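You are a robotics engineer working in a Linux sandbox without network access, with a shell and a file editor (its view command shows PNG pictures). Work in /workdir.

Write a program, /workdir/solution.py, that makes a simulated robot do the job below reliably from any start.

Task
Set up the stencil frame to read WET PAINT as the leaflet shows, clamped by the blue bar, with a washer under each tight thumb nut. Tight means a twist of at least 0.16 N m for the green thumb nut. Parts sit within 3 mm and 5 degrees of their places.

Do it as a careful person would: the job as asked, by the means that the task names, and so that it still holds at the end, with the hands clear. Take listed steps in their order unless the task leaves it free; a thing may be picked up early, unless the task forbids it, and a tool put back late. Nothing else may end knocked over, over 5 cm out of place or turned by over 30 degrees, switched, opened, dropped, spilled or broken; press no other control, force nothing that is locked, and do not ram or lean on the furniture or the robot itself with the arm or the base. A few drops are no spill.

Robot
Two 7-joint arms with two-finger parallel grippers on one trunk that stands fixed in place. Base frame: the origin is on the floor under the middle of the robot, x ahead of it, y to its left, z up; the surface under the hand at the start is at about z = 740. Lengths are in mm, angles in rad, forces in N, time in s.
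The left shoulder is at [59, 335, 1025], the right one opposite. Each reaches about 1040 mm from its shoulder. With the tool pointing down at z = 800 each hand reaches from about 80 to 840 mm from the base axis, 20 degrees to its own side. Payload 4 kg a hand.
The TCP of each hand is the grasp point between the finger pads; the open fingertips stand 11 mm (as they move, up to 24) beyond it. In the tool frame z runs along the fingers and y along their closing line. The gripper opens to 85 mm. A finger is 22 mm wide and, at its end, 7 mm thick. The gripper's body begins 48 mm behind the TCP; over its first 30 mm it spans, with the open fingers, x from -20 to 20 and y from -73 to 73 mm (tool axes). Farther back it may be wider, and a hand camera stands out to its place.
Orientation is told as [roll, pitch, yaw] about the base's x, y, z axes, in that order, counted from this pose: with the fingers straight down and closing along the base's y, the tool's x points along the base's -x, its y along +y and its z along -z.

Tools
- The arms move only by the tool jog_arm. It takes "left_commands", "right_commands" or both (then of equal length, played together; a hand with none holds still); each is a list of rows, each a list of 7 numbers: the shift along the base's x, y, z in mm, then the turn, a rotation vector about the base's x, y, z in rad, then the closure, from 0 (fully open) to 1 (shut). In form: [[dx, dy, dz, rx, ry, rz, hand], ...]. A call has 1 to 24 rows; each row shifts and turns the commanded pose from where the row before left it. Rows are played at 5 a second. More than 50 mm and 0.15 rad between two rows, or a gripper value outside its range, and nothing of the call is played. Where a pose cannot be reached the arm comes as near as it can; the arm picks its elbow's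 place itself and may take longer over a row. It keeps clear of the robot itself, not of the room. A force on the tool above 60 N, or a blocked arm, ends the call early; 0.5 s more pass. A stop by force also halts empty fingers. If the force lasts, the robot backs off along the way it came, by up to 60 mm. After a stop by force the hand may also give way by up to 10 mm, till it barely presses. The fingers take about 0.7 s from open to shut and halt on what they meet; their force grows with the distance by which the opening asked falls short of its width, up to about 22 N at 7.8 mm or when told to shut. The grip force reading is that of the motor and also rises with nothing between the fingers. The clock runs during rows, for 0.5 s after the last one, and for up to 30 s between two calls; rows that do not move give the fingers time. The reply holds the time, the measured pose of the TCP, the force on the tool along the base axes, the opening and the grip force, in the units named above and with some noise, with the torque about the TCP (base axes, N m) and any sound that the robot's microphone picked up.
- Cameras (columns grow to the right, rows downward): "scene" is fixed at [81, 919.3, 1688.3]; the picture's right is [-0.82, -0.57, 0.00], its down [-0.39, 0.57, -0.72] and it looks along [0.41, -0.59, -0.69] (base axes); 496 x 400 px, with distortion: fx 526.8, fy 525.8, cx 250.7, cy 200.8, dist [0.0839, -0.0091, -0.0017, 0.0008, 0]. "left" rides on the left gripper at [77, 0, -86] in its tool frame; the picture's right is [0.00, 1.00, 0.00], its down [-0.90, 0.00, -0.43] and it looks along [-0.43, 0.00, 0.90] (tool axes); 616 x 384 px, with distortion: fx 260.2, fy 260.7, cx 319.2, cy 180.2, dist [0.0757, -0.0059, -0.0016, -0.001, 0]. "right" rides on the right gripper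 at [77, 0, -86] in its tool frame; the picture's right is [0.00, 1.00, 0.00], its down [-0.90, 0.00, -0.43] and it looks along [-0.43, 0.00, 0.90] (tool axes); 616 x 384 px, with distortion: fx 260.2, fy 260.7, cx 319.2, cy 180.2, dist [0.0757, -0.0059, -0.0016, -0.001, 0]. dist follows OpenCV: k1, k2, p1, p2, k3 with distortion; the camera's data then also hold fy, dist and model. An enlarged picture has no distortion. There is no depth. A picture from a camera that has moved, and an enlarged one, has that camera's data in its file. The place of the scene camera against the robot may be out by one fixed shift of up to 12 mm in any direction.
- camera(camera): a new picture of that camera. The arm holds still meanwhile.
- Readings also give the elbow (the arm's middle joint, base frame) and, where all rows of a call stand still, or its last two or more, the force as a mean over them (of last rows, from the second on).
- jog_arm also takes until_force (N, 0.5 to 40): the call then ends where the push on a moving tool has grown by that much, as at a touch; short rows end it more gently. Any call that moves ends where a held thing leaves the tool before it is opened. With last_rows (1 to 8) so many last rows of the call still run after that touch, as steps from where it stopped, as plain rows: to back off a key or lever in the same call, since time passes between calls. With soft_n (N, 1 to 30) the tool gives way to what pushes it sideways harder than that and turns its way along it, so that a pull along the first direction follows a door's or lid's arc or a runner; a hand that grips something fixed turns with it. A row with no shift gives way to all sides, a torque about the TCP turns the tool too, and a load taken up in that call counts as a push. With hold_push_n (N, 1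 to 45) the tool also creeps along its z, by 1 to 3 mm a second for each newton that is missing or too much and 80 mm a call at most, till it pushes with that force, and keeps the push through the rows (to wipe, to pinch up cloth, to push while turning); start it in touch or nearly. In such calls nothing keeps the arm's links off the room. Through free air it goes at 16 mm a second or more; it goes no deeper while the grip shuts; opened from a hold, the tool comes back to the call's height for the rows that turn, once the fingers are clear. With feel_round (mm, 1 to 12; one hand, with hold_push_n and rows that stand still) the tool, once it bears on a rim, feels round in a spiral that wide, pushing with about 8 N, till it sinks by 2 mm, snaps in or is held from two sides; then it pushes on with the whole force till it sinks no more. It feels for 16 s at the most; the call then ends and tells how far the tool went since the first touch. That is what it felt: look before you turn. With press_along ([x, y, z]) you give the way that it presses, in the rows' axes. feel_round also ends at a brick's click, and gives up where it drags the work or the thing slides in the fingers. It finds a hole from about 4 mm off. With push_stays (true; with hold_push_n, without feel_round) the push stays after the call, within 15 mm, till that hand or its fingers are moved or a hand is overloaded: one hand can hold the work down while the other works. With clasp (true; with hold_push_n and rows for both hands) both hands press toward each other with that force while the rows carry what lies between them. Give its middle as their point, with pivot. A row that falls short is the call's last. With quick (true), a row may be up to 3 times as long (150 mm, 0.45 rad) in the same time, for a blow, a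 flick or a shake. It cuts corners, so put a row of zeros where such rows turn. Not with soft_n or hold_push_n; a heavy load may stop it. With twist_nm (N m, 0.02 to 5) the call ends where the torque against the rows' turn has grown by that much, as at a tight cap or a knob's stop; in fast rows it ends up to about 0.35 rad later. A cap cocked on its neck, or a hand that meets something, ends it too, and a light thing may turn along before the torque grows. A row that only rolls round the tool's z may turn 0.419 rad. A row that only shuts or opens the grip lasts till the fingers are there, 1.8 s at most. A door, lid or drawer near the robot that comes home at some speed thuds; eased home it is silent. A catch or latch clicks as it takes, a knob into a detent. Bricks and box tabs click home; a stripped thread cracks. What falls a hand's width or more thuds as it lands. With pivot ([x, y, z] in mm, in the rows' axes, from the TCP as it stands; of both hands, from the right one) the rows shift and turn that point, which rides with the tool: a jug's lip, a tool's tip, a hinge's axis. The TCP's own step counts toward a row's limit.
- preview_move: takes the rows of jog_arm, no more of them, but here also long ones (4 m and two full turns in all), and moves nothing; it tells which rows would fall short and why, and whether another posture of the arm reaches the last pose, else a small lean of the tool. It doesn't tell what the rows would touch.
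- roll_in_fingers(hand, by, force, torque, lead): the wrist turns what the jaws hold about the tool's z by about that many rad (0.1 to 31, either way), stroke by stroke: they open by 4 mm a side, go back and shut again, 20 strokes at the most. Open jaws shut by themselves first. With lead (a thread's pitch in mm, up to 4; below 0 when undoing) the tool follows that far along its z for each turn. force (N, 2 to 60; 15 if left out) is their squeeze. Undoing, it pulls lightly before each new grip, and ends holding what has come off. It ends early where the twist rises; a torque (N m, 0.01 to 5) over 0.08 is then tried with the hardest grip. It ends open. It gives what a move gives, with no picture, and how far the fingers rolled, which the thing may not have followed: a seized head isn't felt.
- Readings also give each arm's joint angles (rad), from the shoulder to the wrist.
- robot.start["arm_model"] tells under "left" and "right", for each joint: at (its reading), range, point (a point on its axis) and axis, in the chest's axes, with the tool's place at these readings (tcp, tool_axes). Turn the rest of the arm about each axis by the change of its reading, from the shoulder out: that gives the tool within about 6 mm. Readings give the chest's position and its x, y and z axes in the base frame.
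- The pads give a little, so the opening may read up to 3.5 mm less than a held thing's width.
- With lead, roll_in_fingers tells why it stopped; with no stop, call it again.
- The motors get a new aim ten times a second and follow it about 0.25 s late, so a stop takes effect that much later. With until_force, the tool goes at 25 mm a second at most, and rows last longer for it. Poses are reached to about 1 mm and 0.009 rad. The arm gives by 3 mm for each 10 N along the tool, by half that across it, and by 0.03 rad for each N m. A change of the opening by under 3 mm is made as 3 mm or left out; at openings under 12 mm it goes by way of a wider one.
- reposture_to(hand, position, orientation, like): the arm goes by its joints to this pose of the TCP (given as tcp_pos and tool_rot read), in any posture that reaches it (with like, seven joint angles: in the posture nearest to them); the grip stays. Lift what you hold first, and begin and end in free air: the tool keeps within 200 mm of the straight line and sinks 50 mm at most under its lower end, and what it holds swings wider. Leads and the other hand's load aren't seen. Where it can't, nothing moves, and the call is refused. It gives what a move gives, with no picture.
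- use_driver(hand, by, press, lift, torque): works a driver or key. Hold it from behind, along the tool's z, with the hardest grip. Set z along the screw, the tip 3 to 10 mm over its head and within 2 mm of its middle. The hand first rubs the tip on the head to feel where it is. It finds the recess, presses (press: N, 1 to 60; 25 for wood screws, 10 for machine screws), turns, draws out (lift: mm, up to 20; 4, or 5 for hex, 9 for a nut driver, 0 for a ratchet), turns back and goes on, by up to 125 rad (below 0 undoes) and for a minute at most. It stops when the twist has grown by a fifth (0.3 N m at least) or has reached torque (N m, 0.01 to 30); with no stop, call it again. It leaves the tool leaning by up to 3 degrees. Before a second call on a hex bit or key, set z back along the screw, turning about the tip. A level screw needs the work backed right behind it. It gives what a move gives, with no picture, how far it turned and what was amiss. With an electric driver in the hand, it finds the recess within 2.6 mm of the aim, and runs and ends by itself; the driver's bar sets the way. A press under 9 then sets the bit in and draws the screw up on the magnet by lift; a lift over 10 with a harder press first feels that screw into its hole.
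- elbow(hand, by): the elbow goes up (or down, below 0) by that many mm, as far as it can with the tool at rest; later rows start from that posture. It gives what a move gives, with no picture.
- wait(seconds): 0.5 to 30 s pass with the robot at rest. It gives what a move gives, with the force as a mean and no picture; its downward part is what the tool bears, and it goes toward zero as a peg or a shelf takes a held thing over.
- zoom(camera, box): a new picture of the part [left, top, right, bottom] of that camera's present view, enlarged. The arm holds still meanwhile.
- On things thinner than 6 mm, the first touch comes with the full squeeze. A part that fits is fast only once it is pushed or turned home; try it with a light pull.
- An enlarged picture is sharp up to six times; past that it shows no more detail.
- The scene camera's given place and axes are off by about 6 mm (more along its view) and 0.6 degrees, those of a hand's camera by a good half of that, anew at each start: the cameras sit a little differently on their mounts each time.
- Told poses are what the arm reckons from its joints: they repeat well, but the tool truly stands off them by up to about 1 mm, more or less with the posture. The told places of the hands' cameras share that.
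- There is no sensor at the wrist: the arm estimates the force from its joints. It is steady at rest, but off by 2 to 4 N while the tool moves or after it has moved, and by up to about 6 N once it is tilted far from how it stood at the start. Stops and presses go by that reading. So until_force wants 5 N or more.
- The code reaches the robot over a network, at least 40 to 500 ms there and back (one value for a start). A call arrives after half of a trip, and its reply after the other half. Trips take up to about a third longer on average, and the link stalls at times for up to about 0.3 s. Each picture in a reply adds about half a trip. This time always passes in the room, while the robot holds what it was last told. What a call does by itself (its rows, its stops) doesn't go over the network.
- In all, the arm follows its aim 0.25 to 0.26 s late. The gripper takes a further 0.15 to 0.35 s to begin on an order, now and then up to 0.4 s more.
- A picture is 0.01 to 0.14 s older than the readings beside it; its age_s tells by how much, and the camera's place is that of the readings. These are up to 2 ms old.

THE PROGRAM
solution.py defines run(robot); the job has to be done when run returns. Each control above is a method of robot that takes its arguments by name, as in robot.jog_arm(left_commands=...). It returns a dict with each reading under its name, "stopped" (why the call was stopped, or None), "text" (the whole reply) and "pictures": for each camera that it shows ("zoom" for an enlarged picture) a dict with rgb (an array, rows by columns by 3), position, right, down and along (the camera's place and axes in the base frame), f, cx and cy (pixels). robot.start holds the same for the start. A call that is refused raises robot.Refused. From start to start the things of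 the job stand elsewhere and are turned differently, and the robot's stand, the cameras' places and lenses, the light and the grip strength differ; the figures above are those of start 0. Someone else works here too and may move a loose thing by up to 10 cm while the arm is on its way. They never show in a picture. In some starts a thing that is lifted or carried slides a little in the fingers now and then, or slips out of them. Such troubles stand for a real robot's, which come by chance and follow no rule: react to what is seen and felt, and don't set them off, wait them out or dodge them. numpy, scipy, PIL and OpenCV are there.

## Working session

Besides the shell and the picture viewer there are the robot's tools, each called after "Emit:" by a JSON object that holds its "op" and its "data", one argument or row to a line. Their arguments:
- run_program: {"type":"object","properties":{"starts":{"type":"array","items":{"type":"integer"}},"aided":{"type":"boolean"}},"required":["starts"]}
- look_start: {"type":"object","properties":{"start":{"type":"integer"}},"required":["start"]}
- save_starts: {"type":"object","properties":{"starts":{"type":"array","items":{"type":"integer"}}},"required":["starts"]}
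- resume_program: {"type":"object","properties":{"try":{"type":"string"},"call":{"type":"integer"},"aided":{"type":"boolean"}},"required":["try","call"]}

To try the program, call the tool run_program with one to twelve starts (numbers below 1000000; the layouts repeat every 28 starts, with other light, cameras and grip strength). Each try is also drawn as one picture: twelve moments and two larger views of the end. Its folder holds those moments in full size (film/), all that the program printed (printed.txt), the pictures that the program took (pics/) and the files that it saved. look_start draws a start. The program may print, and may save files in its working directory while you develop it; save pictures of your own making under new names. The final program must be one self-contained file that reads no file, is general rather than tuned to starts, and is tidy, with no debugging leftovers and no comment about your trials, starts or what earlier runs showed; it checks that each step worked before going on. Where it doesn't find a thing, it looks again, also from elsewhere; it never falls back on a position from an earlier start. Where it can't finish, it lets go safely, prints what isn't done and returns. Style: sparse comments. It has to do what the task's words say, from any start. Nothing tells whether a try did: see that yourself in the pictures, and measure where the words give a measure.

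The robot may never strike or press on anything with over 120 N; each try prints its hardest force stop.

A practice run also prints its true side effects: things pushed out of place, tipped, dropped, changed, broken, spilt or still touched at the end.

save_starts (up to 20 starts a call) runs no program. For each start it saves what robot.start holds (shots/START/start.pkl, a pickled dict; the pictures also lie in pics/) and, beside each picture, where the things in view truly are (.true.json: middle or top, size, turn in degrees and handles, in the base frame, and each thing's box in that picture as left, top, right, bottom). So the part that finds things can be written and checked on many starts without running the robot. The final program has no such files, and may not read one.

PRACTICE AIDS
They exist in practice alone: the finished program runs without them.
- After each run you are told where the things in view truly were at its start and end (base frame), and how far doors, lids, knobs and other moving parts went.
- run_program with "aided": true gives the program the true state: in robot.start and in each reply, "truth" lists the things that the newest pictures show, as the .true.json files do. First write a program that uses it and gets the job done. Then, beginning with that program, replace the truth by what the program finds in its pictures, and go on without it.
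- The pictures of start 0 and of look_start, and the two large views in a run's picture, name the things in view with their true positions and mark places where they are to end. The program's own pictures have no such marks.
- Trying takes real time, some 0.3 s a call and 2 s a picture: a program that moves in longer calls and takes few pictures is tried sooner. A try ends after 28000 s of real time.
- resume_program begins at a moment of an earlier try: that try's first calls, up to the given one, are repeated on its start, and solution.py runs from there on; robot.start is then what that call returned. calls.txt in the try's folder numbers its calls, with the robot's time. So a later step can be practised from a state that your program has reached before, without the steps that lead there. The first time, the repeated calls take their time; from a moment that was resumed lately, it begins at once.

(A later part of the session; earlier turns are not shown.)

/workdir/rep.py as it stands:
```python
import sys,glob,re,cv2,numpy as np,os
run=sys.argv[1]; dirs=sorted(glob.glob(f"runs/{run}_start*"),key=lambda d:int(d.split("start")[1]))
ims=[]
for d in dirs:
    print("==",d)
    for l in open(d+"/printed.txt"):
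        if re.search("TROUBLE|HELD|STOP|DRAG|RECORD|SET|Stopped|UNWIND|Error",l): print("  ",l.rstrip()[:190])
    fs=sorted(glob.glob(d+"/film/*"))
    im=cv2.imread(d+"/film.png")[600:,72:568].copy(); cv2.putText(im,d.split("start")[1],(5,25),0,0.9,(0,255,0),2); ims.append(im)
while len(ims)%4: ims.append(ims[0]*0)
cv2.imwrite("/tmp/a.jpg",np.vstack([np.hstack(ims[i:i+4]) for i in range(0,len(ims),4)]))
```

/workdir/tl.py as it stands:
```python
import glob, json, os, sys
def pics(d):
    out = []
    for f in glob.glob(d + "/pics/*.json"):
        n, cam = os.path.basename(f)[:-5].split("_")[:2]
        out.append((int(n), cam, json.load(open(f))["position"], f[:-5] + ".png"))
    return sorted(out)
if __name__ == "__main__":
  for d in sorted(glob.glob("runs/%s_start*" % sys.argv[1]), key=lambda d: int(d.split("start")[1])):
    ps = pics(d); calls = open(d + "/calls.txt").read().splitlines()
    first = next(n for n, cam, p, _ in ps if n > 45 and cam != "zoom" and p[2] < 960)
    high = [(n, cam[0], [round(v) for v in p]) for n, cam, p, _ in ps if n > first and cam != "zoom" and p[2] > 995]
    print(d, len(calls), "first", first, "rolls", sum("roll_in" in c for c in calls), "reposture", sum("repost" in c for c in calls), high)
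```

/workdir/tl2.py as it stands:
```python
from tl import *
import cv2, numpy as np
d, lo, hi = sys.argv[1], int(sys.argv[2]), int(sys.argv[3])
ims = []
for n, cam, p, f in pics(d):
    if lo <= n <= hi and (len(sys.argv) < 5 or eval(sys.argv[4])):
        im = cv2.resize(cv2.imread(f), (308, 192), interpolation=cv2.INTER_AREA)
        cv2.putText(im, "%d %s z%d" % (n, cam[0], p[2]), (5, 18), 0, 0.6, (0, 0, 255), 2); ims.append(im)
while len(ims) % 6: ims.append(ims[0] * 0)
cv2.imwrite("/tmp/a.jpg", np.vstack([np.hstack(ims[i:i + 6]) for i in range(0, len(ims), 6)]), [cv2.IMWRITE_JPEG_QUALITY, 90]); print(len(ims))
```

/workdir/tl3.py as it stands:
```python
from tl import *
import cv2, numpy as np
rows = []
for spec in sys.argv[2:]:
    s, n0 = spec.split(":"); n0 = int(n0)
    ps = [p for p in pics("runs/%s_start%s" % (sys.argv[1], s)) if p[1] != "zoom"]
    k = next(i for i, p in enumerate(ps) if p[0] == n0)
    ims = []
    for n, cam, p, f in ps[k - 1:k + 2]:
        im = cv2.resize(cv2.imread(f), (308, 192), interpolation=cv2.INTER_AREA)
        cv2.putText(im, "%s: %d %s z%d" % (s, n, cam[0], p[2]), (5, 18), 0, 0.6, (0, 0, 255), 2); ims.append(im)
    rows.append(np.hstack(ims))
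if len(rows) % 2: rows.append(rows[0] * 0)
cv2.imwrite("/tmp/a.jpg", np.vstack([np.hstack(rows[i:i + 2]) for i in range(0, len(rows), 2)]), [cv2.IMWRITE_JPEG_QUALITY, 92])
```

Emit:
{"op": "run_program", "data": {
  "starts": [74,75,76,77,78,79,80,81,82,83,84,85]
}}

```text
start 74: the program ran to its end; ended at 1248 s after 505 calls; force stops 0; side effects: none; picture: runs/068_start74/film.png
truly, at the start (base frame, mm): stencil frame middle [553.0, 186.0, 761.0], turned -88.0 degrees; letter stencil middle [688.0, 69.0, 748.0], turned -93.0 degrees; letter stencil middle [692.0, 355.0, 748.0], turned -100.0 degrees; letter stencil middle [750.0, -148.0, 748.0], turned -142.0 degrees; blank stencil middle [697.0, 221.0, 748.0], turned -92.0 degrees; letter stencil middle [682.0, 571.0, 748.0], turned -79.0 degrees; letter stencil middle [672.0, -6.0, 748.0], turned -78.0 degrees; letter stencil middle [680.0, 291.0, 748.0], turned -87.0 degrees; letter stencil middle [734.0, 440.0, 748.0], turned -79.0 degrees; letter stencil middle [664.0, 146.0, 748.0], turned -96.0 degrees; blue clamp bar middle [411.0, 100.0, 746.0], turned -104.0 degrees; steel washer middle [592.0, 456.0, 757.0], turned 110.0 degrees; steel washer middle [611.0, -98.0, 757.0], turned 71.0 degrees; green thumb nut middle [424.0, 421.0, 748.0], turned 118.0 degrees; green thumb nut middle [426.0, -155.0, 748.0], turned -84.0 degrees; washer rest middle [592.0, 456.0, 748.0], turned -70.0 degrees
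truly, at the end (base frame, mm): stencil frame middle [553.0, 186.0, 761.0], turned -88.0 degrees; letter stencil middle [547.0, 334.0, 759.0], turned -88.0 degrees; letter stencil middle [548.0, 297.0, 759.0], turned -88.0 degrees; letter stencil middle [559.0, 38.0, 759.0], turned -88.0 degrees; blank stencil middle [551.0, 223.0, 759.0], turned -88.0 degrees; letter stencil middle [553.0, 186.0, 759.0], turned -88.0 degrees; letter stencil middle [554.0, 150.0, 759.0], turned -88.0 degrees; letter stencil middle [556.0, 112.0, 759.0], turned -88.0 degrees; letter stencil middle [557.0, 76.0, 759.0], turned -88.0 degrees; letter stencil middle [550.0, 261.0, 759.0], turned -88.0 degrees; blue clamp bar middle [571.0, 187.0, 759.0], turned 92.0 degrees; steel washer middle [563.0, 377.0, 766.0], turned 2.0 degrees; green thumb nut middle [563.0, 377.0, 775.0], turned -149.0 degrees; green thumb nut middle [578.0, -3.0, 775.0], turned -43.0 degrees; washer rest middle [592.0, 456.0, 748.0], turned -70.0 degrees; orange end disc middle [520.0, -240.0, 745.0], turned 90.0 degrees

start 75: the program ran to its end; ended at 1070 s after 501 calls; force stops 0; side effects: none; picture: runs/068_start75/film.png
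truly, at the start (base frame, mm): stencil frame middle [568.0, 69.0, 761.0], turned -86.0 degrees; letter stencil middle [708.0, -73.0, 748.0], turned -105.0 degrees; letter stencil middle [739.0, 198.0, 748.0], turned -97.0 degrees; letter stencil middle [790.0, -236.0, 748.0], turned -83.0 degrees; blank stencil middle [722.0, 60.0, 748.0], turned -91.0 degrees; letter stencil middle [742.0, 354.0, 748.0], turned -94.0 degrees; letter stencil middle [742.0, -161.0, 748.0], turned -65.0 degrees; letter stencil middle [752.0, 125.0, 748.0], turned -97.0 degrees; letter stencil middle [768.0, 295.0, 748.0], turned -91.0 degrees; letter stencil middle [695.0, -1.0, 748.0], turned -100.0 degrees; blue clamp bar middle [409.0, 49.0, 746.0], turned -110.0 degrees; steel washer middle [636.0, 353.0, 757.0], turned 111.0 degrees; steel washer middle [642.0, -205.0, 757.0], turned 93.0 degrees; green thumb nut middle [469.0, 276.0, 748.0], turned -93.0 degrees; green thumb nut middle [447.0, -240.0, 748.0], turned 46.0 degrees; washer rest middle [636.0, 353.0, 748.0], turned -69.0 degrees
truly, at the end (base frame, mm): stencil frame middle [567.0, 69.0, 761.0], turned -86.0 degrees; letter stencil middle [558.0, 217.0, 759.0], turned -86.0 degrees; letter stencil middle [559.0, 179.0, 759.0], turned -86.0 degrees; letter stencil middle [577.0, -79.0, 759.0], turned -87.0 degrees; blank stencil middle [565.0, 105.0, 759.0], turned -86.0 degrees; letter stencil middle [567.0, 69.0, 759.0], turned -86.0 degrees; letter stencil middle [570.0, 32.0, 759.0], turned -86.0 degrees; letter stencil middle [572.0, -5.0, 759.0], turned -86.0 degrees; letter stencil middle [575.0, -42.0, 759.0], turned -86.0 degrees; letter stencil middle [562.0, 143.0, 759.0], turned -86.0 degrees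; blue clamp bar middle [586.0, 70.0, 759.0], turned 94.0 degrees; steel washer middle [573.0, 259.0, 766.0], turned -176.0 degrees; green thumb nut middle [572.0, 260.0, 775.0], turned 67.0 degrees; green thumb nut middle [599.0, -120.0, 775.0], turned 85.0 degrees; washer rest middle [636.0, 353.0, 748.0], turned -69.0 degrees; washer rest middle [642.0, -205.0, 748.0], turned -87.0 degrees

start 76: the program ran to its end; ended at 1147 s after 568 calls; force stops 0; side effects: none; picture: runs/068_start76/film.png
truly, at the start (base frame, mm): stencil frame middle [565.0, 98.0, 761.0], turned -90.0 degrees; letter stencil middle [700.0, -39.0, 748.0], turned -97.0 degrees; letter stencil middle [684.0, 251.0, 748.0], turned -83.0 degrees; letter stencil middle [617.0, -259.0, 748.0], turned -166.0 degrees; blank stencil middle [694.0, 115.0, 748.0], turned -92.0 degrees; letter stencil middle [686.0, 425.0, 748.0], turned 167.0 degrees; letter stencil middle [688.0, -109.0, 748.0], turned -86.0 degrees; letter stencil middle [695.0, 185.0, 748.0], turned -89.0 degrees; letter stencil middle [677.0, 323.0, 748.0], turned -95.0 degrees; letter stencil middle [693.0, 49.0, 748.0], turned -71.0 degrees; blue clamp bar middle [428.0, 126.0, 746.0], turned -86.0 degrees; steel washer middle [578.0, 378.0, 757.0], turned 113.0 degrees; steel washer middle [597.0, -171.0, 757.0], turned 94.0 degrees; green thumb nut middle [502.0, 353.0, 748.0], turned 12.0 degrees; green thumb nut middle [416.0, -150.0, 748.0], turned -177.0 degrees; orange end disc middle [520.0, -340.0, 745.0], turned 90.0 degrees
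truly, at the end (base frame, mm): stencil frame middle [564.0, 97.0, 761.0], turned -90.0 degrees; letter stencil middle [563.0, 246.0, 759.0], turned -90.0 degrees; letter stencil middle [564.0, 209.0, 759.0], turned -90.0 degrees; letter stencil middle [565.0, -51.0, 759.0], turned -89.0 degrees; blank stencil middle [564.0, 135.0, 759.0], turned -90.0 degrees; letter stencil middle [565.0, 98.0, 759.0], turned -90.0 degrees; letter stencil middle [564.0, 61.0, 759.0], turned -90.0 degrees; letter stencil middle [565.0, 24.0, 759.0], turned -90.0 degrees; letter stencil middle [565.0, -13.0, 759.0], turned -90.0 degrees; letter stencil middle [564.0, 172.0, 759.0], turned -90.0 degrees; blue clamp bar middle [583.0, 98.0, 759.0], turned -90.0 degrees; steel washer middle [582.0, 287.0, 766.0], turned 1.0 degrees; green thumb nut middle [581.0, 288.0, 775.0], turned -4.0 degrees; green thumb nut middle [584.0, -92.0, 775.0], turned 99.0 degrees; orange end disc middle [520.0, -340.0, 745.0], turned 90.0 degrees; washer rest middle [597.0, -171.0, 748.0], turned -86.0 degrees

start 77: the program ran to its end; ended at 1182 s after 536 calls; force stops 0; side effects: none; picture: runs/068_start77/film.png
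truly, at the start (base frame, mm): stencil frame middle [613.0, 150.0, 761.0], turned -91.0 degrees; letter stencil middle [732.0, 21.0, 748.0], turned -103.0 degrees; letter stencil middle [705.0, 303.0, 748.0], turned 7.0 degrees; letter stencil middle [759.0, -205.0, 748.0], turned 126.0 degrees; blank stencil middle [752.0, 169.0, 748.0], turned -86.0 degrees; letter stencil middle [670.0, 545.0, 748.0], turned 139.0 degrees; letter stencil middle [746.0, -79.0, 748.0], turned -105.0 degrees; letter stencil middle [721.0, 229.0, 748.0], turned -90.0 degrees; letter stencil middle [803.0, 423.0, 748.0], turned 56.0 degrees; letter stencil middle [725.0, 98.0, 748.0], turned -92.0 degrees; blue clamp bar middle [499.0, 143.0, 746.0], turned -84.0 degrees; steel washer middle [702.0, 425.0, 757.0], turned 77.0 degrees; steel washer middle [559.0, -153.0, 757.0], turned 71.0 degrees; green thumb nut middle [514.0, 391.0, 748.0], turned 82.0 degrees; green thumb nut middle [591.0, -93.0, 748.0], turned -97.0 degrees; washer rest middle [559.0, -153.0, 748.0], turned -109.0 degrees
truly, at the end (base frame, mm): stencil frame middle [613.0, 149.0, 761.0], turned -91.0 degrees; letter stencil middle [617.0, 297.0, 759.0], turned -91.0 degrees; letter stencil middle [616.0, 260.0, 759.0], turned -92.0 degrees; letter stencil middle [609.0, 1.0, 759.0], turned -92.0 degrees; blank stencil middle [614.0, 186.0, 759.0], turned -92.0 degrees; letter stencil middle [614.0, 149.0, 759.0], turned -92.0 degrees; letter stencil middle [612.0, 112.0, 759.0], turned -91.0 degrees; letter stencil middle [611.0, 76.0, 759.0], turned -92.0 degrees; letter stencil middle [610.0, 38.0, 759.0], turned -92.0 degrees; letter stencil middle [616.0, 223.0, 759.0], turned -91.0 degrees; blue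 clamp bar middle [632.0, 149.0, 759.0], turned 88.0 degrees; steel washer middle [637.0, 339.0, 766.0], turned -1.0 degrees; steel washer middle [626.0, -41.0, 766.0], turned 179.0 degrees; green thumb nut middle [636.0, 338.0, 775.0], turned 33.0 degrees; green thumb nut middle [627.0, -41.0, 775.0], turned 23.0 degrees; washer rest middle [559.0, -153.0, 748.0], turned -109.0 degrees

start 78: the program ran to its end; ended at 1115 s after 563 calls; force stops 0; side effects: none; picture: runs/068_start78/film.png
truly, at the start (base frame, mm): stencil frame middle [613.0, 160.0, 761.0], turned -90.0 degrees; letter stencil middle [718.0, 24.0, 748.0], turned -94.0 degrees; letter stencil middle [715.0, 295.0, 748.0], turned -119.0 degrees; letter stencil middle [802.0, -126.0, 748.0], turned -123.0 degrees; blank stencil middle [730.0, 173.0, 748.0], turned -92.0 degrees; letter stencil middle [789.0, 516.0, 748.0], turned -97.0 degrees; letter stencil middle [733.0, -37.0, 748.0], turned -86.0 degrees; letter stencil middle [735.0, 229.0, 748.0], turned -92.0 degrees; letter stencil middle [729.0, 368.0, 748.0], turned -98.0 degrees; letter stencil middle [732.0, 97.0, 748.0], turned -76.0 degrees; blue clamp bar middle [511.0, 152.0, 746.0], turned -88.0 degrees; steel washer middle [608.0, 475.0, 757.0], turned 64.0 degrees; steel washer middle [516.0, -121.0, 757.0], turned 69.0 degrees; green thumb nut middle [437.0, 343.0, 748.0], turned -65.0 degrees; green thumb nut middle [573.0, -168.0, 748.0], turned 83.0 degrees; washer rest middle [516.0, -121.0, 748.0], turned -111.0 degrees
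truly, at the end (base frame, mm): stencil frame middle [613.0, 160.0, 761.0], turned -90.0 degrees; letter stencil middle [613.0, 309.0, 759.0], turned -90.0 degrees; letter stencil middle [613.0, 272.0, 759.0], turned -91.0 degrees; letter stencil middle [613.0, 13.0, 759.0], turned -90.0 degrees; blank stencil middle [613.0, 198.0, 759.0], turned -90.0 degrees; letter stencil middle [613.0, 160.0, 759.0], turned -90.0 degrees; letter stencil middle [613.0, 124.0, 759.0], turned -90.0 degrees; letter stencil middle [613.0, 87.0, 759.0], turned -91.0 degrees; letter stencil middle [612.0, 50.0, 759.0], turned -90.0 degrees; letter stencil middle [613.0, 234.0, 759.0], turned -91.0 degrees; blue clamp bar middle [631.0, 160.0, 759.0], turned 90.0 degrees; steel washer middle [631.0, 350.0, 766.0], turned -1.0 degrees; green thumb nut middle [631.0, 350.0, 775.0], turned -128.0 degrees; green thumb nut middle [630.0, -30.0, 775.0], turned -41.0 degrees; washer rest middle [516.0, -121.0, 748.0], turned -111.0 degrees; orange end disc middle [570.0, -290.0, 745.0], turned 90.0 degrees

start 79: the program ran to its end; ended at 1288 s after 576 calls; force stops 0; side effects: none; picture: runs/068_start79/film.png
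truly, at the start (base frame, mm): stencil frame middle [563.0, 136.0, 761.0], turned -91.0 degrees; letter stencil middle [696.0, -18.0, 748.0], turned -88.0 degrees; letter stencil middle [704.0, 249.0, 748.0], turned -78.0 degrees; letter stencil middle [670.0, -209.0, 748.0], turned -28.0 degrees; blank stencil middle [702.0, 113.0, 748.0], turned -97.0 degrees; letter stencil middle [732.0, 493.0, 748.0], turned -9.0 degrees; letter stencil middle [649.0, -105.0, 748.0], turned 4.0 degrees; letter stencil middle [670.0, 180.0, 748.0], turned -92.0 degrees; letter stencil middle [693.0, 384.0, 748.0], turned -170.0 degrees; letter stencil middle [700.0, 41.0, 748.0], turned -79.0 degrees; blue clamp bar middle [446.0, 40.0, 746.0], turned -81.0 degrees; steel washer middle [618.0, 405.0, 757.0], turned 67.0 degrees; steel washer middle [585.0, -142.0, 757.0], turned 104.0 degrees; green thumb nut middle [553.0, 400.0, 748.0], turned -8.0 degrees; green thumb nut middle [532.0, -198.0, 748.0], turned 93.0 degrees; orange end disc middle [520.0, -340.0, 745.0], turned 90.0 degrees
truly, at the end (base frame, mm): stencil frame middle [562.0, 136.0, 761.0], turned -91.0 degrees; letter stencil middle [563.0, 285.0, 759.0], turned -91.0 degrees; letter stencil middle [564.0, 248.0, 759.0], turned -91.0 degrees; letter stencil middle [560.0, -12.0, 759.0], turned -91.0 degrees; blank stencil middle [562.0, 174.0, 759.0], turned -91.0 degrees; letter stencil middle [562.0, 137.0, 759.0], turned -91.0 degrees; letter stencil middle [562.0, 99.0, 759.0], turned -91.0 degrees; letter stencil middle [561.0, 63.0, 759.0], turned -91.0 degrees; letter stencil middle [560.0, 25.0, 759.0], turned -90.0 degrees; letter stencil middle [563.0, 211.0, 759.0], turned -91.0 degrees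; blue clamp bar middle [580.0, 137.0, 759.0], turned -91.0 degrees; steel washer middle [583.0, 326.0, 766.0], turned 179.0 degrees; green thumb nut middle [582.0, 326.0, 775.0], turned -57.0 degrees; green thumb nut middle [577.0, -54.0, 775.0], turned 8.0 degrees; orange end disc middle [520.0, -340.0, 745.0], turned 90.0 degrees; short black spacer middle [605.0, -340.0, 745.0], turned 90.0 degrees

start 80: the program ran to its end; ended at 1194 s after 561 calls; force stops 0; side effects: none; picture: runs/068_start80/film.png
truly, at the start (base frame, mm): stencil frame middle [572.0, 86.0, 761.0], turned -93.0 degrees; letter stencil middle [682.0, -28.0, 748.0], turned -92.0 degrees; letter stencil middle [685.0, 256.0, 748.0], turned -89.0 degrees; letter stencil middle [752.0, -230.0, 748.0], turned -116.0 degrees; blank stencil middle [691.0, 113.0, 748.0], turned -90.0 degrees; letter stencil middle [741.0, 428.0, 748.0], turned -34.0 degrees; letter stencil middle [695.0, -134.0, 748.0], turned -103.0 degrees; letter stencil middle [691.0, 199.0, 748.0], turned -94.0 degrees; letter stencil middle [673.0, 350.0, 748.0], turned -88.0 degrees; letter stencil middle [685.0, 37.0, 748.0], turned -90.0 degrees; blue clamp bar middle [478.0, 104.0, 746.0], turned -89.0 degrees; steel washer middle [592.0, 392.0, 757.0], turned 87.0 degrees; steel washer middle [575.0, -187.0, 757.0], turned 91.0 degrees; green thumb nut middle [492.0, 369.0, 748.0], turned -21.0 degrees; green thumb nut middle [486.0, -225.0, 748.0], turned 1.0 degrees; washer rest middle [575.0, -187.0, 748.0], turned -89.0 degrees
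truly, at the end (base frame, mm): stencil frame middle [571.0, 86.0, 761.0], turned -93.0 degrees; letter stencil middle [579.0, 234.0, 759.0], turned -93.0 degrees; letter stencil middle [576.0, 197.0, 759.0], turned -93.0 degrees; letter stencil middle [564.0, -62.0, 759.0], turned -93.0 degrees; blank stencil middle [573.0, 123.0, 759.0], turned -94.0 degrees; letter stencil middle [571.0, 86.0, 759.0], turned -93.0 degrees; letter stencil middle [570.0, 50.0, 759.0], turned -93.0 degrees; letter stencil middle [567.0, 13.0, 759.0], turned -93.0 degrees; letter stencil middle [566.0, -25.0, 759.0], turned -93.0 degrees; letter stencil middle [574.0, 160.0, 759.0], turned -93.0 degrees; blue clamp bar middle [590.0, 85.0, 759.0], turned -93.0 degrees; steel washer middle [600.0, 274.0, 766.0], turned -3.0 degrees; green thumb nut middle [599.0, 275.0, 775.0], turned -30.0 degrees; green thumb nut middle [579.0, -105.0, 775.0], turned 96.0 degrees; washer rest middle [575.0, -187.0, 748.0], turned -89.0 degrees; orange end disc middle [520.0, -340.0, 745.0], turned 90.0 degrees

start 81: the program ran to its end; ended at 1107 s after 518 calls; force stops 0; side effects: none; picture: runs/068_start81/film.png
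truly, at the start (base frame, mm): stencil frame middle [615.0, 162.0, 761.0], turned -89.0 degrees; letter stencil middle [735.0, 26.0, 748.0], turned -90.0 degrees; letter stencil middle [719.0, 299.0, 748.0], turned -92.0 degrees; letter stencil middle [625.0, -189.0, 748.0], turned -160.0 degrees; blank stencil middle [738.0, 158.0, 748.0], turned -92.0 degrees; letter stencil middle [743.0, 452.0, 748.0], turned 36.0 degrees; letter stencil middle [725.0, -53.0, 748.0], turned -77.0 degrees; letter stencil middle [729.0, 234.0, 748.0], turned -77.0 degrees; letter stencil middle [723.0, 362.0, 748.0], turned -86.0 degrees; letter stencil middle [730.0, 88.0, 748.0], turned -102.0 degrees; blue clamp bar middle [488.0, 119.0, 746.0], turned -93.0 degrees; steel washer middle [645.0, 446.0, 757.0], turned 81.0 degrees; steel washer middle [642.0, -89.0, 757.0], turned 90.0 degrees; green thumb nut middle [488.0, 362.0, 748.0], turned -43.0 degrees; green thumb nut middle [514.0, -139.0, 748.0], turned 138.0 degrees; washer rest middle [645.0, 446.0, 748.0], turned -99.0 degrees
truly, at the end (base frame, mm): stencil frame middle [615.0, 162.0, 761.0], turned -89.0 degrees; letter stencil middle [612.0, 311.0, 759.0], turned -90.0 degrees; letter stencil middle [613.0, 274.0, 759.0], turned -89.0 degrees; letter stencil middle [617.0, 14.0, 759.0], turned -89.0 degrees; blank stencil middle [614.0, 199.0, 759.0], turned -90.0 degrees; letter stencil middle [614.0, 163.0, 759.0], turned -90.0 degrees; letter stencil middle [615.0, 125.0, 759.0], turned -89.0 degrees; letter stencil middle [616.0, 89.0, 759.0], turned -89.0 degrees; letter stencil middle [616.0, 51.0, 759.0], turned -89.0 degrees; letter stencil middle [613.0, 237.0, 759.0], turned -90.0 degrees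; blue clamp bar middle [633.0, 163.0, 759.0], turned 91.0 degrees; steel washer middle [631.0, 353.0, 766.0], turned 1.0 degrees; green thumb nut middle [630.0, 353.0, 775.0], turned 45.0 degrees; green thumb nut middle [636.0, -27.0, 775.0], turned 177.0 degrees; washer rest middle [645.0, 446.0, 748.0], turned -99.0 degrees; orange end disc middle [570.0, -290.0, 745.0], turned 90.0 degrees

start 82: the program ran to its end; ended at 1241 s after 529 calls; force stops 0; side effects: none; picture: runs/068_start82/film.png
truly, at the start (base frame, mm): stencil frame middle [618.0, 179.0, 761.0], turned -86.0 degrees; letter stencil middle [745.0, 25.0, 748.0], turned 99.0 degrees; letter stencil middle [742.0, 308.0, 748.0], turned -82.0 degrees; letter stencil middle [765.0, -152.0, 748.0], turned 40.0 degrees; blank stencil middle [748.0, 159.0, 748.0], turned -78.0 degrees; letter stencil middle [866.0, 448.0, 748.0], turned -119.0 degrees; letter stencil middle [737.0, -69.0, 748.0], turned -82.0 degrees; letter stencil middle [748.0, 225.0, 748.0], turned -91.0 degrees; letter stencil middle [753.0, 380.0, 748.0], turned -85.0 degrees; letter stencil middle [753.0, 97.0, 748.0], turned -95.0 degrees; blue clamp bar middle [485.0, 76.0, 746.0], turned 91.0 degrees; steel washer middle [666.0, 457.0, 757.0], turned 75.0 degrees; steel washer middle [610.0, -155.0, 757.0], turned 123.0 degrees; green thumb nut middle [505.0, 446.0, 748.0], turned 17.0 degrees; green thumb nut middle [605.0, -87.0, 748.0], turned 98.0 degrees; washer rest middle [610.0, -155.0, 748.0], turned -57.0 degrees
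truly, at the end (base frame, mm): stencil frame middle [617.0, 179.0, 761.0], turned -86.0 degrees; letter stencil middle [607.0, 327.0, 759.0], turned -86.0 degrees; letter stencil middle [609.0, 291.0, 759.0], turned -86.0 degrees; letter stencil middle [627.0, 32.0, 759.0], turned -86.0 degrees; blank stencil middle [615.0, 217.0, 759.0], turned -86.0 degrees; letter stencil middle [617.0, 179.0, 759.0], turned -87.0 degrees; letter stencil middle [619.0, 143.0, 759.0], turned -86.0 degrees; letter stencil middle [623.0, 106.0, 759.0], turned -86.0 degrees; letter stencil middle [625.0, 68.0, 759.0], turned -87.0 degrees; letter stencil middle [612.0, 254.0, 759.0], turned -86.0 degrees; blue clamp bar middle [636.0, 181.0, 759.0], turned -86.0 degrees; steel washer middle [622.0, 370.0, 766.0], turned -177.0 degrees; green thumb nut middle [622.0, 370.0, 775.0], turned -41.0 degrees; green thumb nut middle [649.0, -9.0, 775.0], turned 32.0 degrees; washer rest middle [610.0, -155.0, 748.0], turned -57.0 degrees; orange end disc middle [570.0, -290.0, 745.0], turned 90.0 degrees

start 83: the program ran to its end; ended at 1220 s after 515 calls; force stops 0; side effects: none; picture: runs/068_start83/film.png
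truly, at the start (base frame, mm): stencil frame middle [549.0, 90.0, 761.0], turned -90.0 degrees; letter stencil middle [711.0, -23.0, 748.0], turned -95.0 degrees; letter stencil middle [692.0, 244.0, 748.0], turned -97.0 degrees; letter stencil middle [632.0, -247.0, 748.0], turned 42.0 degrees; blank stencil middle [670.0, 105.0, 748.0], turned -90.0 degrees; letter stencil middle [767.0, 468.0, 748.0], turned -6.0 degrees; letter stencil middle [702.0, -133.0, 748.0], turned 71.0 degrees; letter stencil middle [678.0, 174.0, 748.0], turned -91.0 degrees; letter stencil middle [712.0, 349.0, 748.0], turned -57.0 degrees; letter stencil middle [694.0, 48.0, 748.0], turned -90.0 degrees; blue clamp bar middle [356.0, 127.0, 746.0], turned -61.0 degrees; steel washer middle [629.0, 365.0, 757.0], turned 113.0 degrees; steel washer middle [587.0, -156.0, 757.0], turned 96.0 degrees; green thumb nut middle [602.0, 472.0, 748.0], turned 172.0 degrees; green thumb nut middle [451.0, -99.0, 748.0], turned 89.0 degrees; orange end disc middle [520.0, -340.0, 745.0], turned 90.0 degrees
truly, at the end (base frame, mm): stencil frame middle [548.0, 90.0, 761.0], turned -90.0 degrees; letter stencil middle [548.0, 239.0, 759.0], turned -90.0 degrees; letter stencil middle [548.0, 202.0, 759.0], turned -90.0 degrees; letter stencil middle [549.0, -57.0, 759.0], turned -90.0 degrees; blank stencil middle [548.0, 127.0, 759.0], turned -91.0 degrees; letter stencil middle [549.0, 90.0, 759.0], turned -90.0 degrees; letter stencil middle [549.0, 54.0, 759.0], turned -90.0 degrees; letter stencil middle [548.0, 17.0, 759.0], turned -90.0 degrees; letter stencil middle [549.0, -20.0, 759.0], turned -90.0 degrees; letter stencil middle [548.0, 164.0, 759.0], turned -90.0 degrees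; blue clamp bar middle [567.0, 91.0, 759.0], turned -90.0 degrees; green thumb nut middle [566.0, 280.0, 775.0], turned 24.0 degrees; green thumb nut middle [567.0, -100.0, 775.0], turned 45.0 degrees; orange end disc middle [520.0, -340.0, 745.0], turned 90.0 degrees; short black spacer middle [605.0, -340.0, 745.0], turned 90.0 degrees; washer rest middle [587.0, -156.0, 748.0], turned -84.0 degrees

start 84: the program ran to its end; ended at 1163 s after 581 calls; force stops 0; side effects: none; picture: runs/068_start84/film.png
truly, at the start (base frame, mm): stencil frame middle [566.0, 131.0, 761.0], turned -94.0 degrees; letter stencil middle [684.0, -20.0, 748.0], turned -97.0 degrees; letter stencil middle [683.0, 238.0, 748.0], turned -83.0 degrees; letter stencil middle [743.0, -167.0, 748.0], turned -96.0 degrees; blank stencil middle [698.0, 125.0, 748.0], turned -89.0 degrees; letter stencil middle [813.0, 348.0, 748.0], turned 72.0 degrees; letter stencil middle [683.0, -99.0, 748.0], turned -85.0 degrees; letter stencil middle [685.0, 179.0, 748.0], turned -92.0 degrees; letter stencil middle [719.0, 329.0, 748.0], turned 8.0 degrees; letter stencil middle [698.0, 48.0, 748.0], turned -82.0 degrees; blue clamp bar middle [376.0, 69.0, 746.0], turned 101.0 degrees; steel washer middle [611.0, 423.0, 757.0], turned 82.0 degrees; steel washer middle [496.0, -147.0, 757.0], turned 90.0 degrees; green thumb nut middle [613.0, 509.0, 748.0], turned -25.0 degrees; green thumb nut middle [544.0, -200.0, 748.0], turned -59.0 degrees; red spout cap middle [465.0, 640.0, 748.0], turned 90.0 degrees
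truly, at the end (base frame, mm): stencil frame middle [566.0, 131.0, 761.0], turned -94.0 degrees; letter stencil middle [576.0, 279.0, 759.0], turned -94.0 degrees; letter stencil middle [573.0, 242.0, 759.0], turned -95.0 degrees; letter stencil middle [556.0, -17.0, 759.0], turned -94.0 degrees; blank stencil middle [569.0, 168.0, 759.0], turned -94.0 degrees; letter stencil middle [566.0, 131.0, 759.0], turned -94.0 degrees; letter stencil middle [563.0, 94.0, 759.0], turned -94.0 degrees; letter stencil middle [561.0, 58.0, 759.0], turned -94.0 degrees; letter stencil middle [559.0, 21.0, 759.0], turned -94.0 degrees; letter stencil middle [571.0, 205.0, 759.0], turned -95.0 degrees; blue clamp bar middle [584.0, 130.0, 759.0], turned 86.0 degrees; steel washer middle [597.0, 319.0, 766.0], turned -4.0 degrees; green thumb nut middle [596.0, 319.0, 775.0], turned -87.0 degrees; green thumb nut middle [571.0, -60.0, 775.0], turned -129.0 degrees; red spout cap middle [465.0, 640.0, 748.0], turned 90.0 degrees; brass air cap middle [480.0, 705.0, 758.0], turned -90.0 degrees

start 85: the program ran to its end; ended at 1082 s after 557 calls; force stops 0; side effects: none; picture: runs/068_start85/film.png
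truly, at the start (base frame, mm): stencil frame middle [576.0, 231.0, 761.0], turned -89.0 degrees; letter stencil middle [696.0, 81.0, 748.0], turned -94.0 degrees; letter stencil middle [681.0, 337.0, 748.0], turned -91.0 degrees; letter stencil middle [770.0, -80.0, 748.0], turned 55.0 degrees; blank stencil middle [697.0, 195.0, 748.0], turned -92.0 degrees; letter stencil middle [761.0, 503.0, 748.0], turned 53.0 degrees; letter stencil middle [689.0, 15.0, 748.0], turned -101.0 degrees; letter stencil middle [689.0, 256.0, 748.0], turned -84.0 degrees; letter stencil middle [686.0, 396.0, 748.0], turned -85.0 degrees; letter stencil middle [693.0, 139.0, 748.0], turned -89.0 degrees; blue clamp bar middle [397.0, 197.0, 746.0], turned -81.0 degrees; steel washer middle [653.0, 508.0, 757.0], turned 59.0 degrees; steel washer middle [632.0, -83.0, 757.0], turned 86.0 degrees; green thumb nut middle [593.0, 572.0, 748.0], turned -135.0 degrees; green thumb nut middle [507.0, -52.0, 748.0], turned 99.0 degrees; washer rest middle [632.0, -83.0, 748.0], turned -94.0 degrees
truly, at the end (base frame, mm): stencil frame middle [575.0, 231.0, 761.0], turned -89.0 degrees; letter stencil middle [574.0, 380.0, 759.0], turned -90.0 degrees; letter stencil middle [574.0, 342.0, 759.0], turned -90.0 degrees; letter stencil middle [577.0, 83.0, 759.0], turned -90.0 degrees; blank stencil middle [575.0, 268.0, 759.0], turned -90.0 degrees; letter stencil middle [576.0, 231.0, 759.0], turned -89.0 degrees; letter stencil middle [576.0, 194.0, 759.0], turned -90.0 degrees; letter stencil middle [577.0, 157.0, 759.0], turned -90.0 degrees; letter stencil middle [577.0, 120.0, 759.0], turned -89.0 degrees; letter stencil middle [575.0, 306.0, 759.0], turned -90.0 degrees; blue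 clamp bar middle [594.0, 231.0, 759.0], turned 91.0 degrees; steel washer middle [592.0, 421.0, 766.0], turned 3.0 degrees; green thumb nut middle [591.0, 421.0, 775.0], turned 155.0 degrees; green thumb nut middle [596.0, 41.0, 775.0], turned 60.0 degrees; washer rest middle [632.0, -83.0, 748.0], turned -94.0 degrees; orange end disc middle [520.0, -240.0, 745.0], turned 90.0 degrees
```

```bash
cd /workdir && python rep.py 068; python tl.py 068; for d in runs/068_start*; do echo $d $(wc -c < $d/printed.txt) $(head -c 300 $d/printed.txt); done
```

```text
== runs/068_start74
== runs/068_start75
== runs/068_start76
== runs/068_start77
== runs/068_start78
== runs/068_start79
== runs/068_start80
== runs/068_start81
== runs/068_start82
== runs/068_start83
== runs/068_start84
== runs/068_start85
runs/068_start74 505 first 69 rolls 20 reposture 0 []
runs/068_start75 501 first 70 rolls 18 reposture 0 [(97, 'l', [692, 149, 1025])]
runs/068_start76 568 first 71 rolls 19 reposture 0 []
runs/068_start77 536 first 68 rolls 20 reposture 0 [(226, 'r', [681, -160, 1014])]
runs/068_start78 563 first 67 rolls 19 reposture 0 []
runs/068_start79 576 first 71 rolls 19 reposture 0 [(80, 'l', [648, -52, 1027]), (236, 'r', [671, -50, 1026]), (279, 'l', [674, 119, 1026])]
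runs/068_start80 561 first 69 rolls 18 reposture 0 [(71, 'l', [635, -63, 1027]), (192, 'l', [739, 390, 1031]), (203, 'l', [645, 466, 1013]), (246, 'r', [600, 97, 1027])]
runs/068_start81 518 first 68 rolls 20 reposture 0 []
runs/068_start82 529 first 72 rolls 19 reposture 0 [(371, 'l', [459, 393, 1102]), (382, 'l', [314, 388, 1116]), (389, 'l', [267, 158, 1115]), (394, 'l', [429, 145, 1093])]
runs/068_start83 515 first 73 rolls 18 reposture 0 [(310, 'r', [693, -235, 1026])]
runs/068_start84 581 first 72 rolls 18 reposture 0 [(105, 'l', [705, 180, 1027]), (117, 'l', [720, 182, 1026]), (128, 'l', [735, 203, 1026]), (140, 'l', [742, 231, 1026]), (152, 'l', [742, 222, 1026]), (165, 'l', [739, 216, 1027]), (268, 'l', [719, 349, 1025])]
runs/068_start85 557 first 69 rolls 18 reposture 0 [(187, 'l', [676, 452, 1020]), (249, 'l', [701, 196, 1026]), (320, 'r', [632, -35, 1020])]
runs/068_start74 0
runs/068_start75 0
runs/068_start76 0
runs/068_start77 0
runs/068_start78 0
runs/068_start79 0
runs/068_start80 0
runs/068_start81 0
runs/068_start82 0
runs/068_start83 0
runs/068_start84 0
runs/068_start85 0
```

View /tmp/a.jpg

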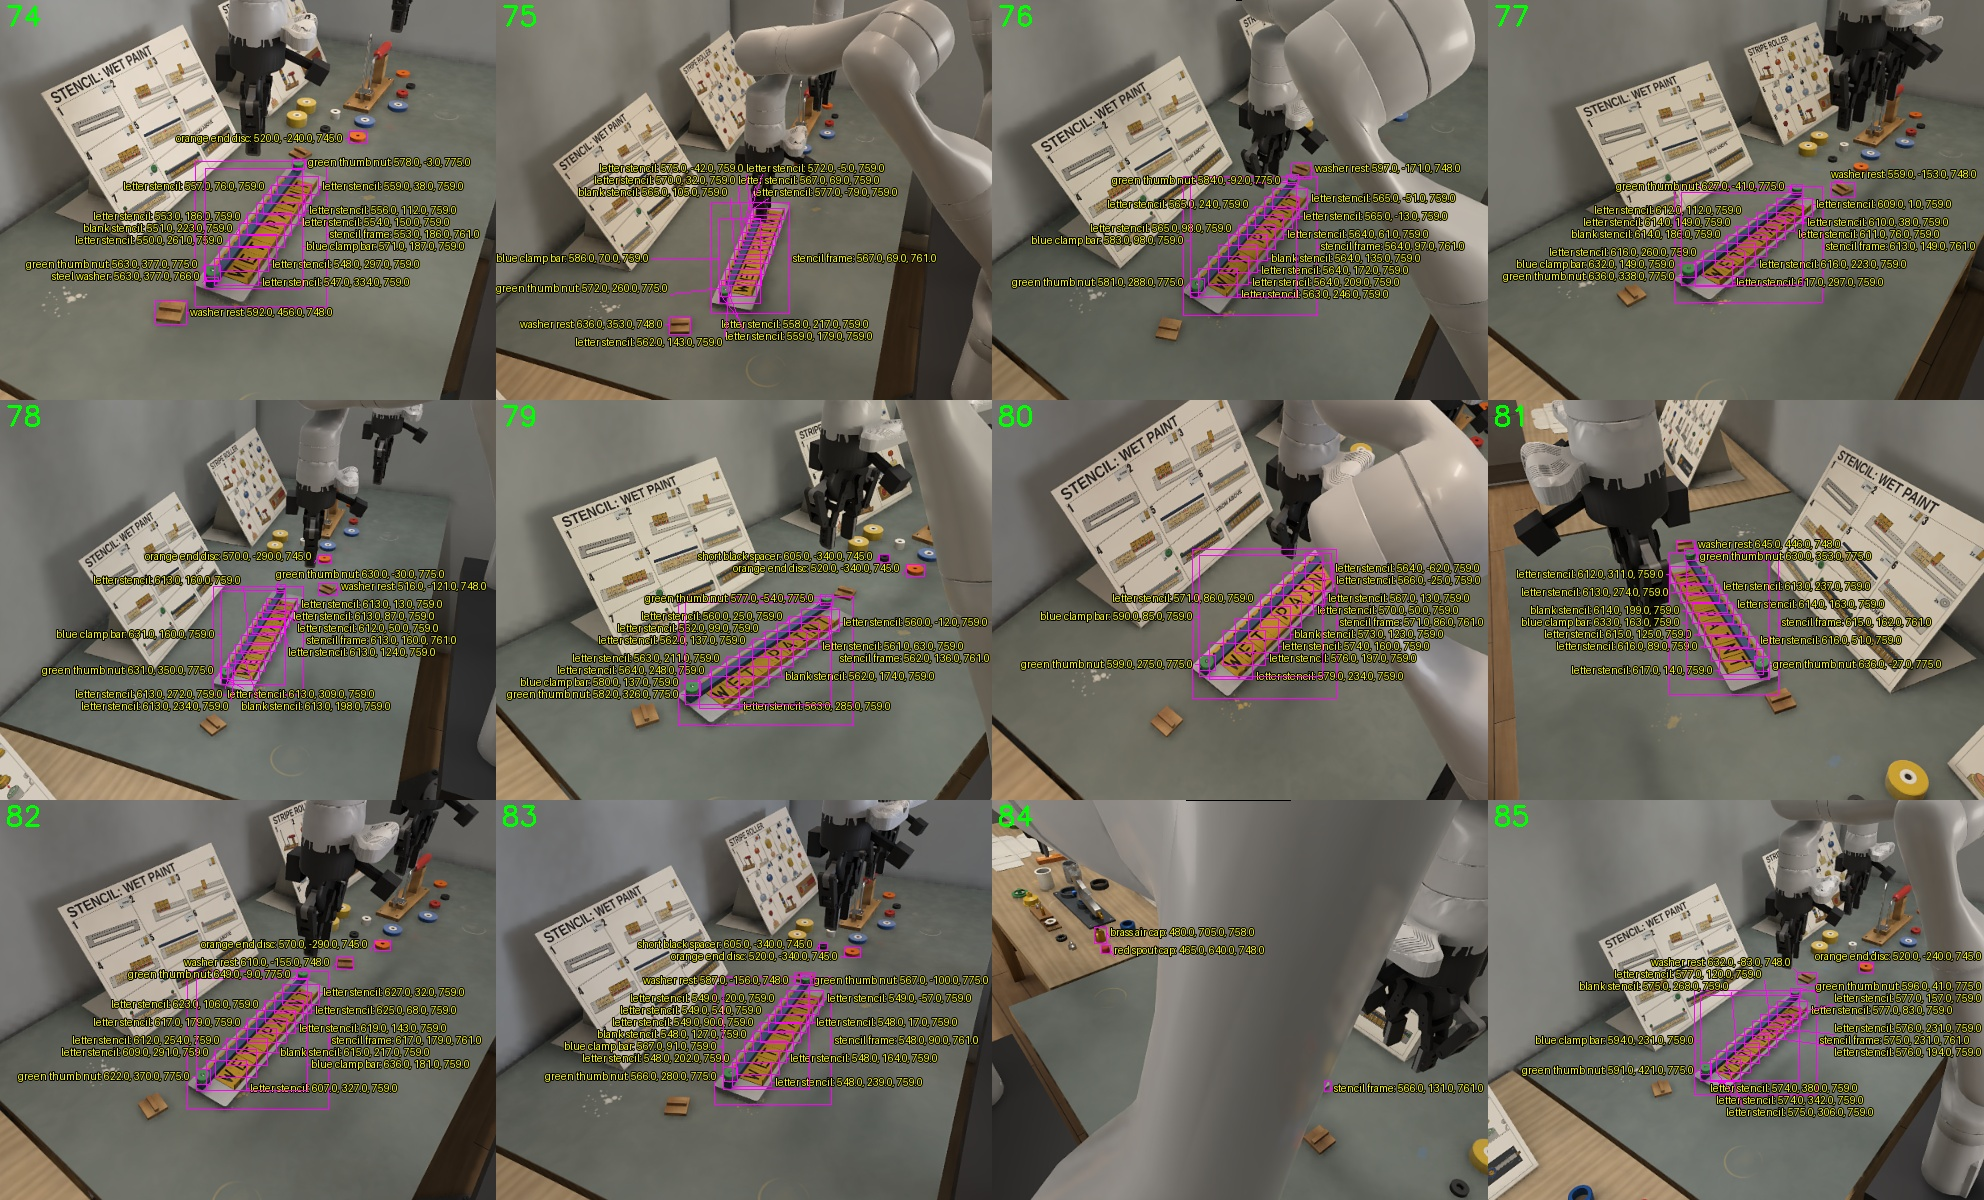

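```bash
cd /workdir && python tl2.py runs/068_start84 95 180 "cam!='zoom'" && cp /tmp/a.jpg /tmp/b.jpg && python tl3.py 068 75:97 77:226 79:80 79:236 79:279 80:71 80:192 80:203 80:246 83:310 84:268 85:187 85:249 85:320 && cp /tmp/a.jpg /tmp/c.jpg
```

```text
18
```

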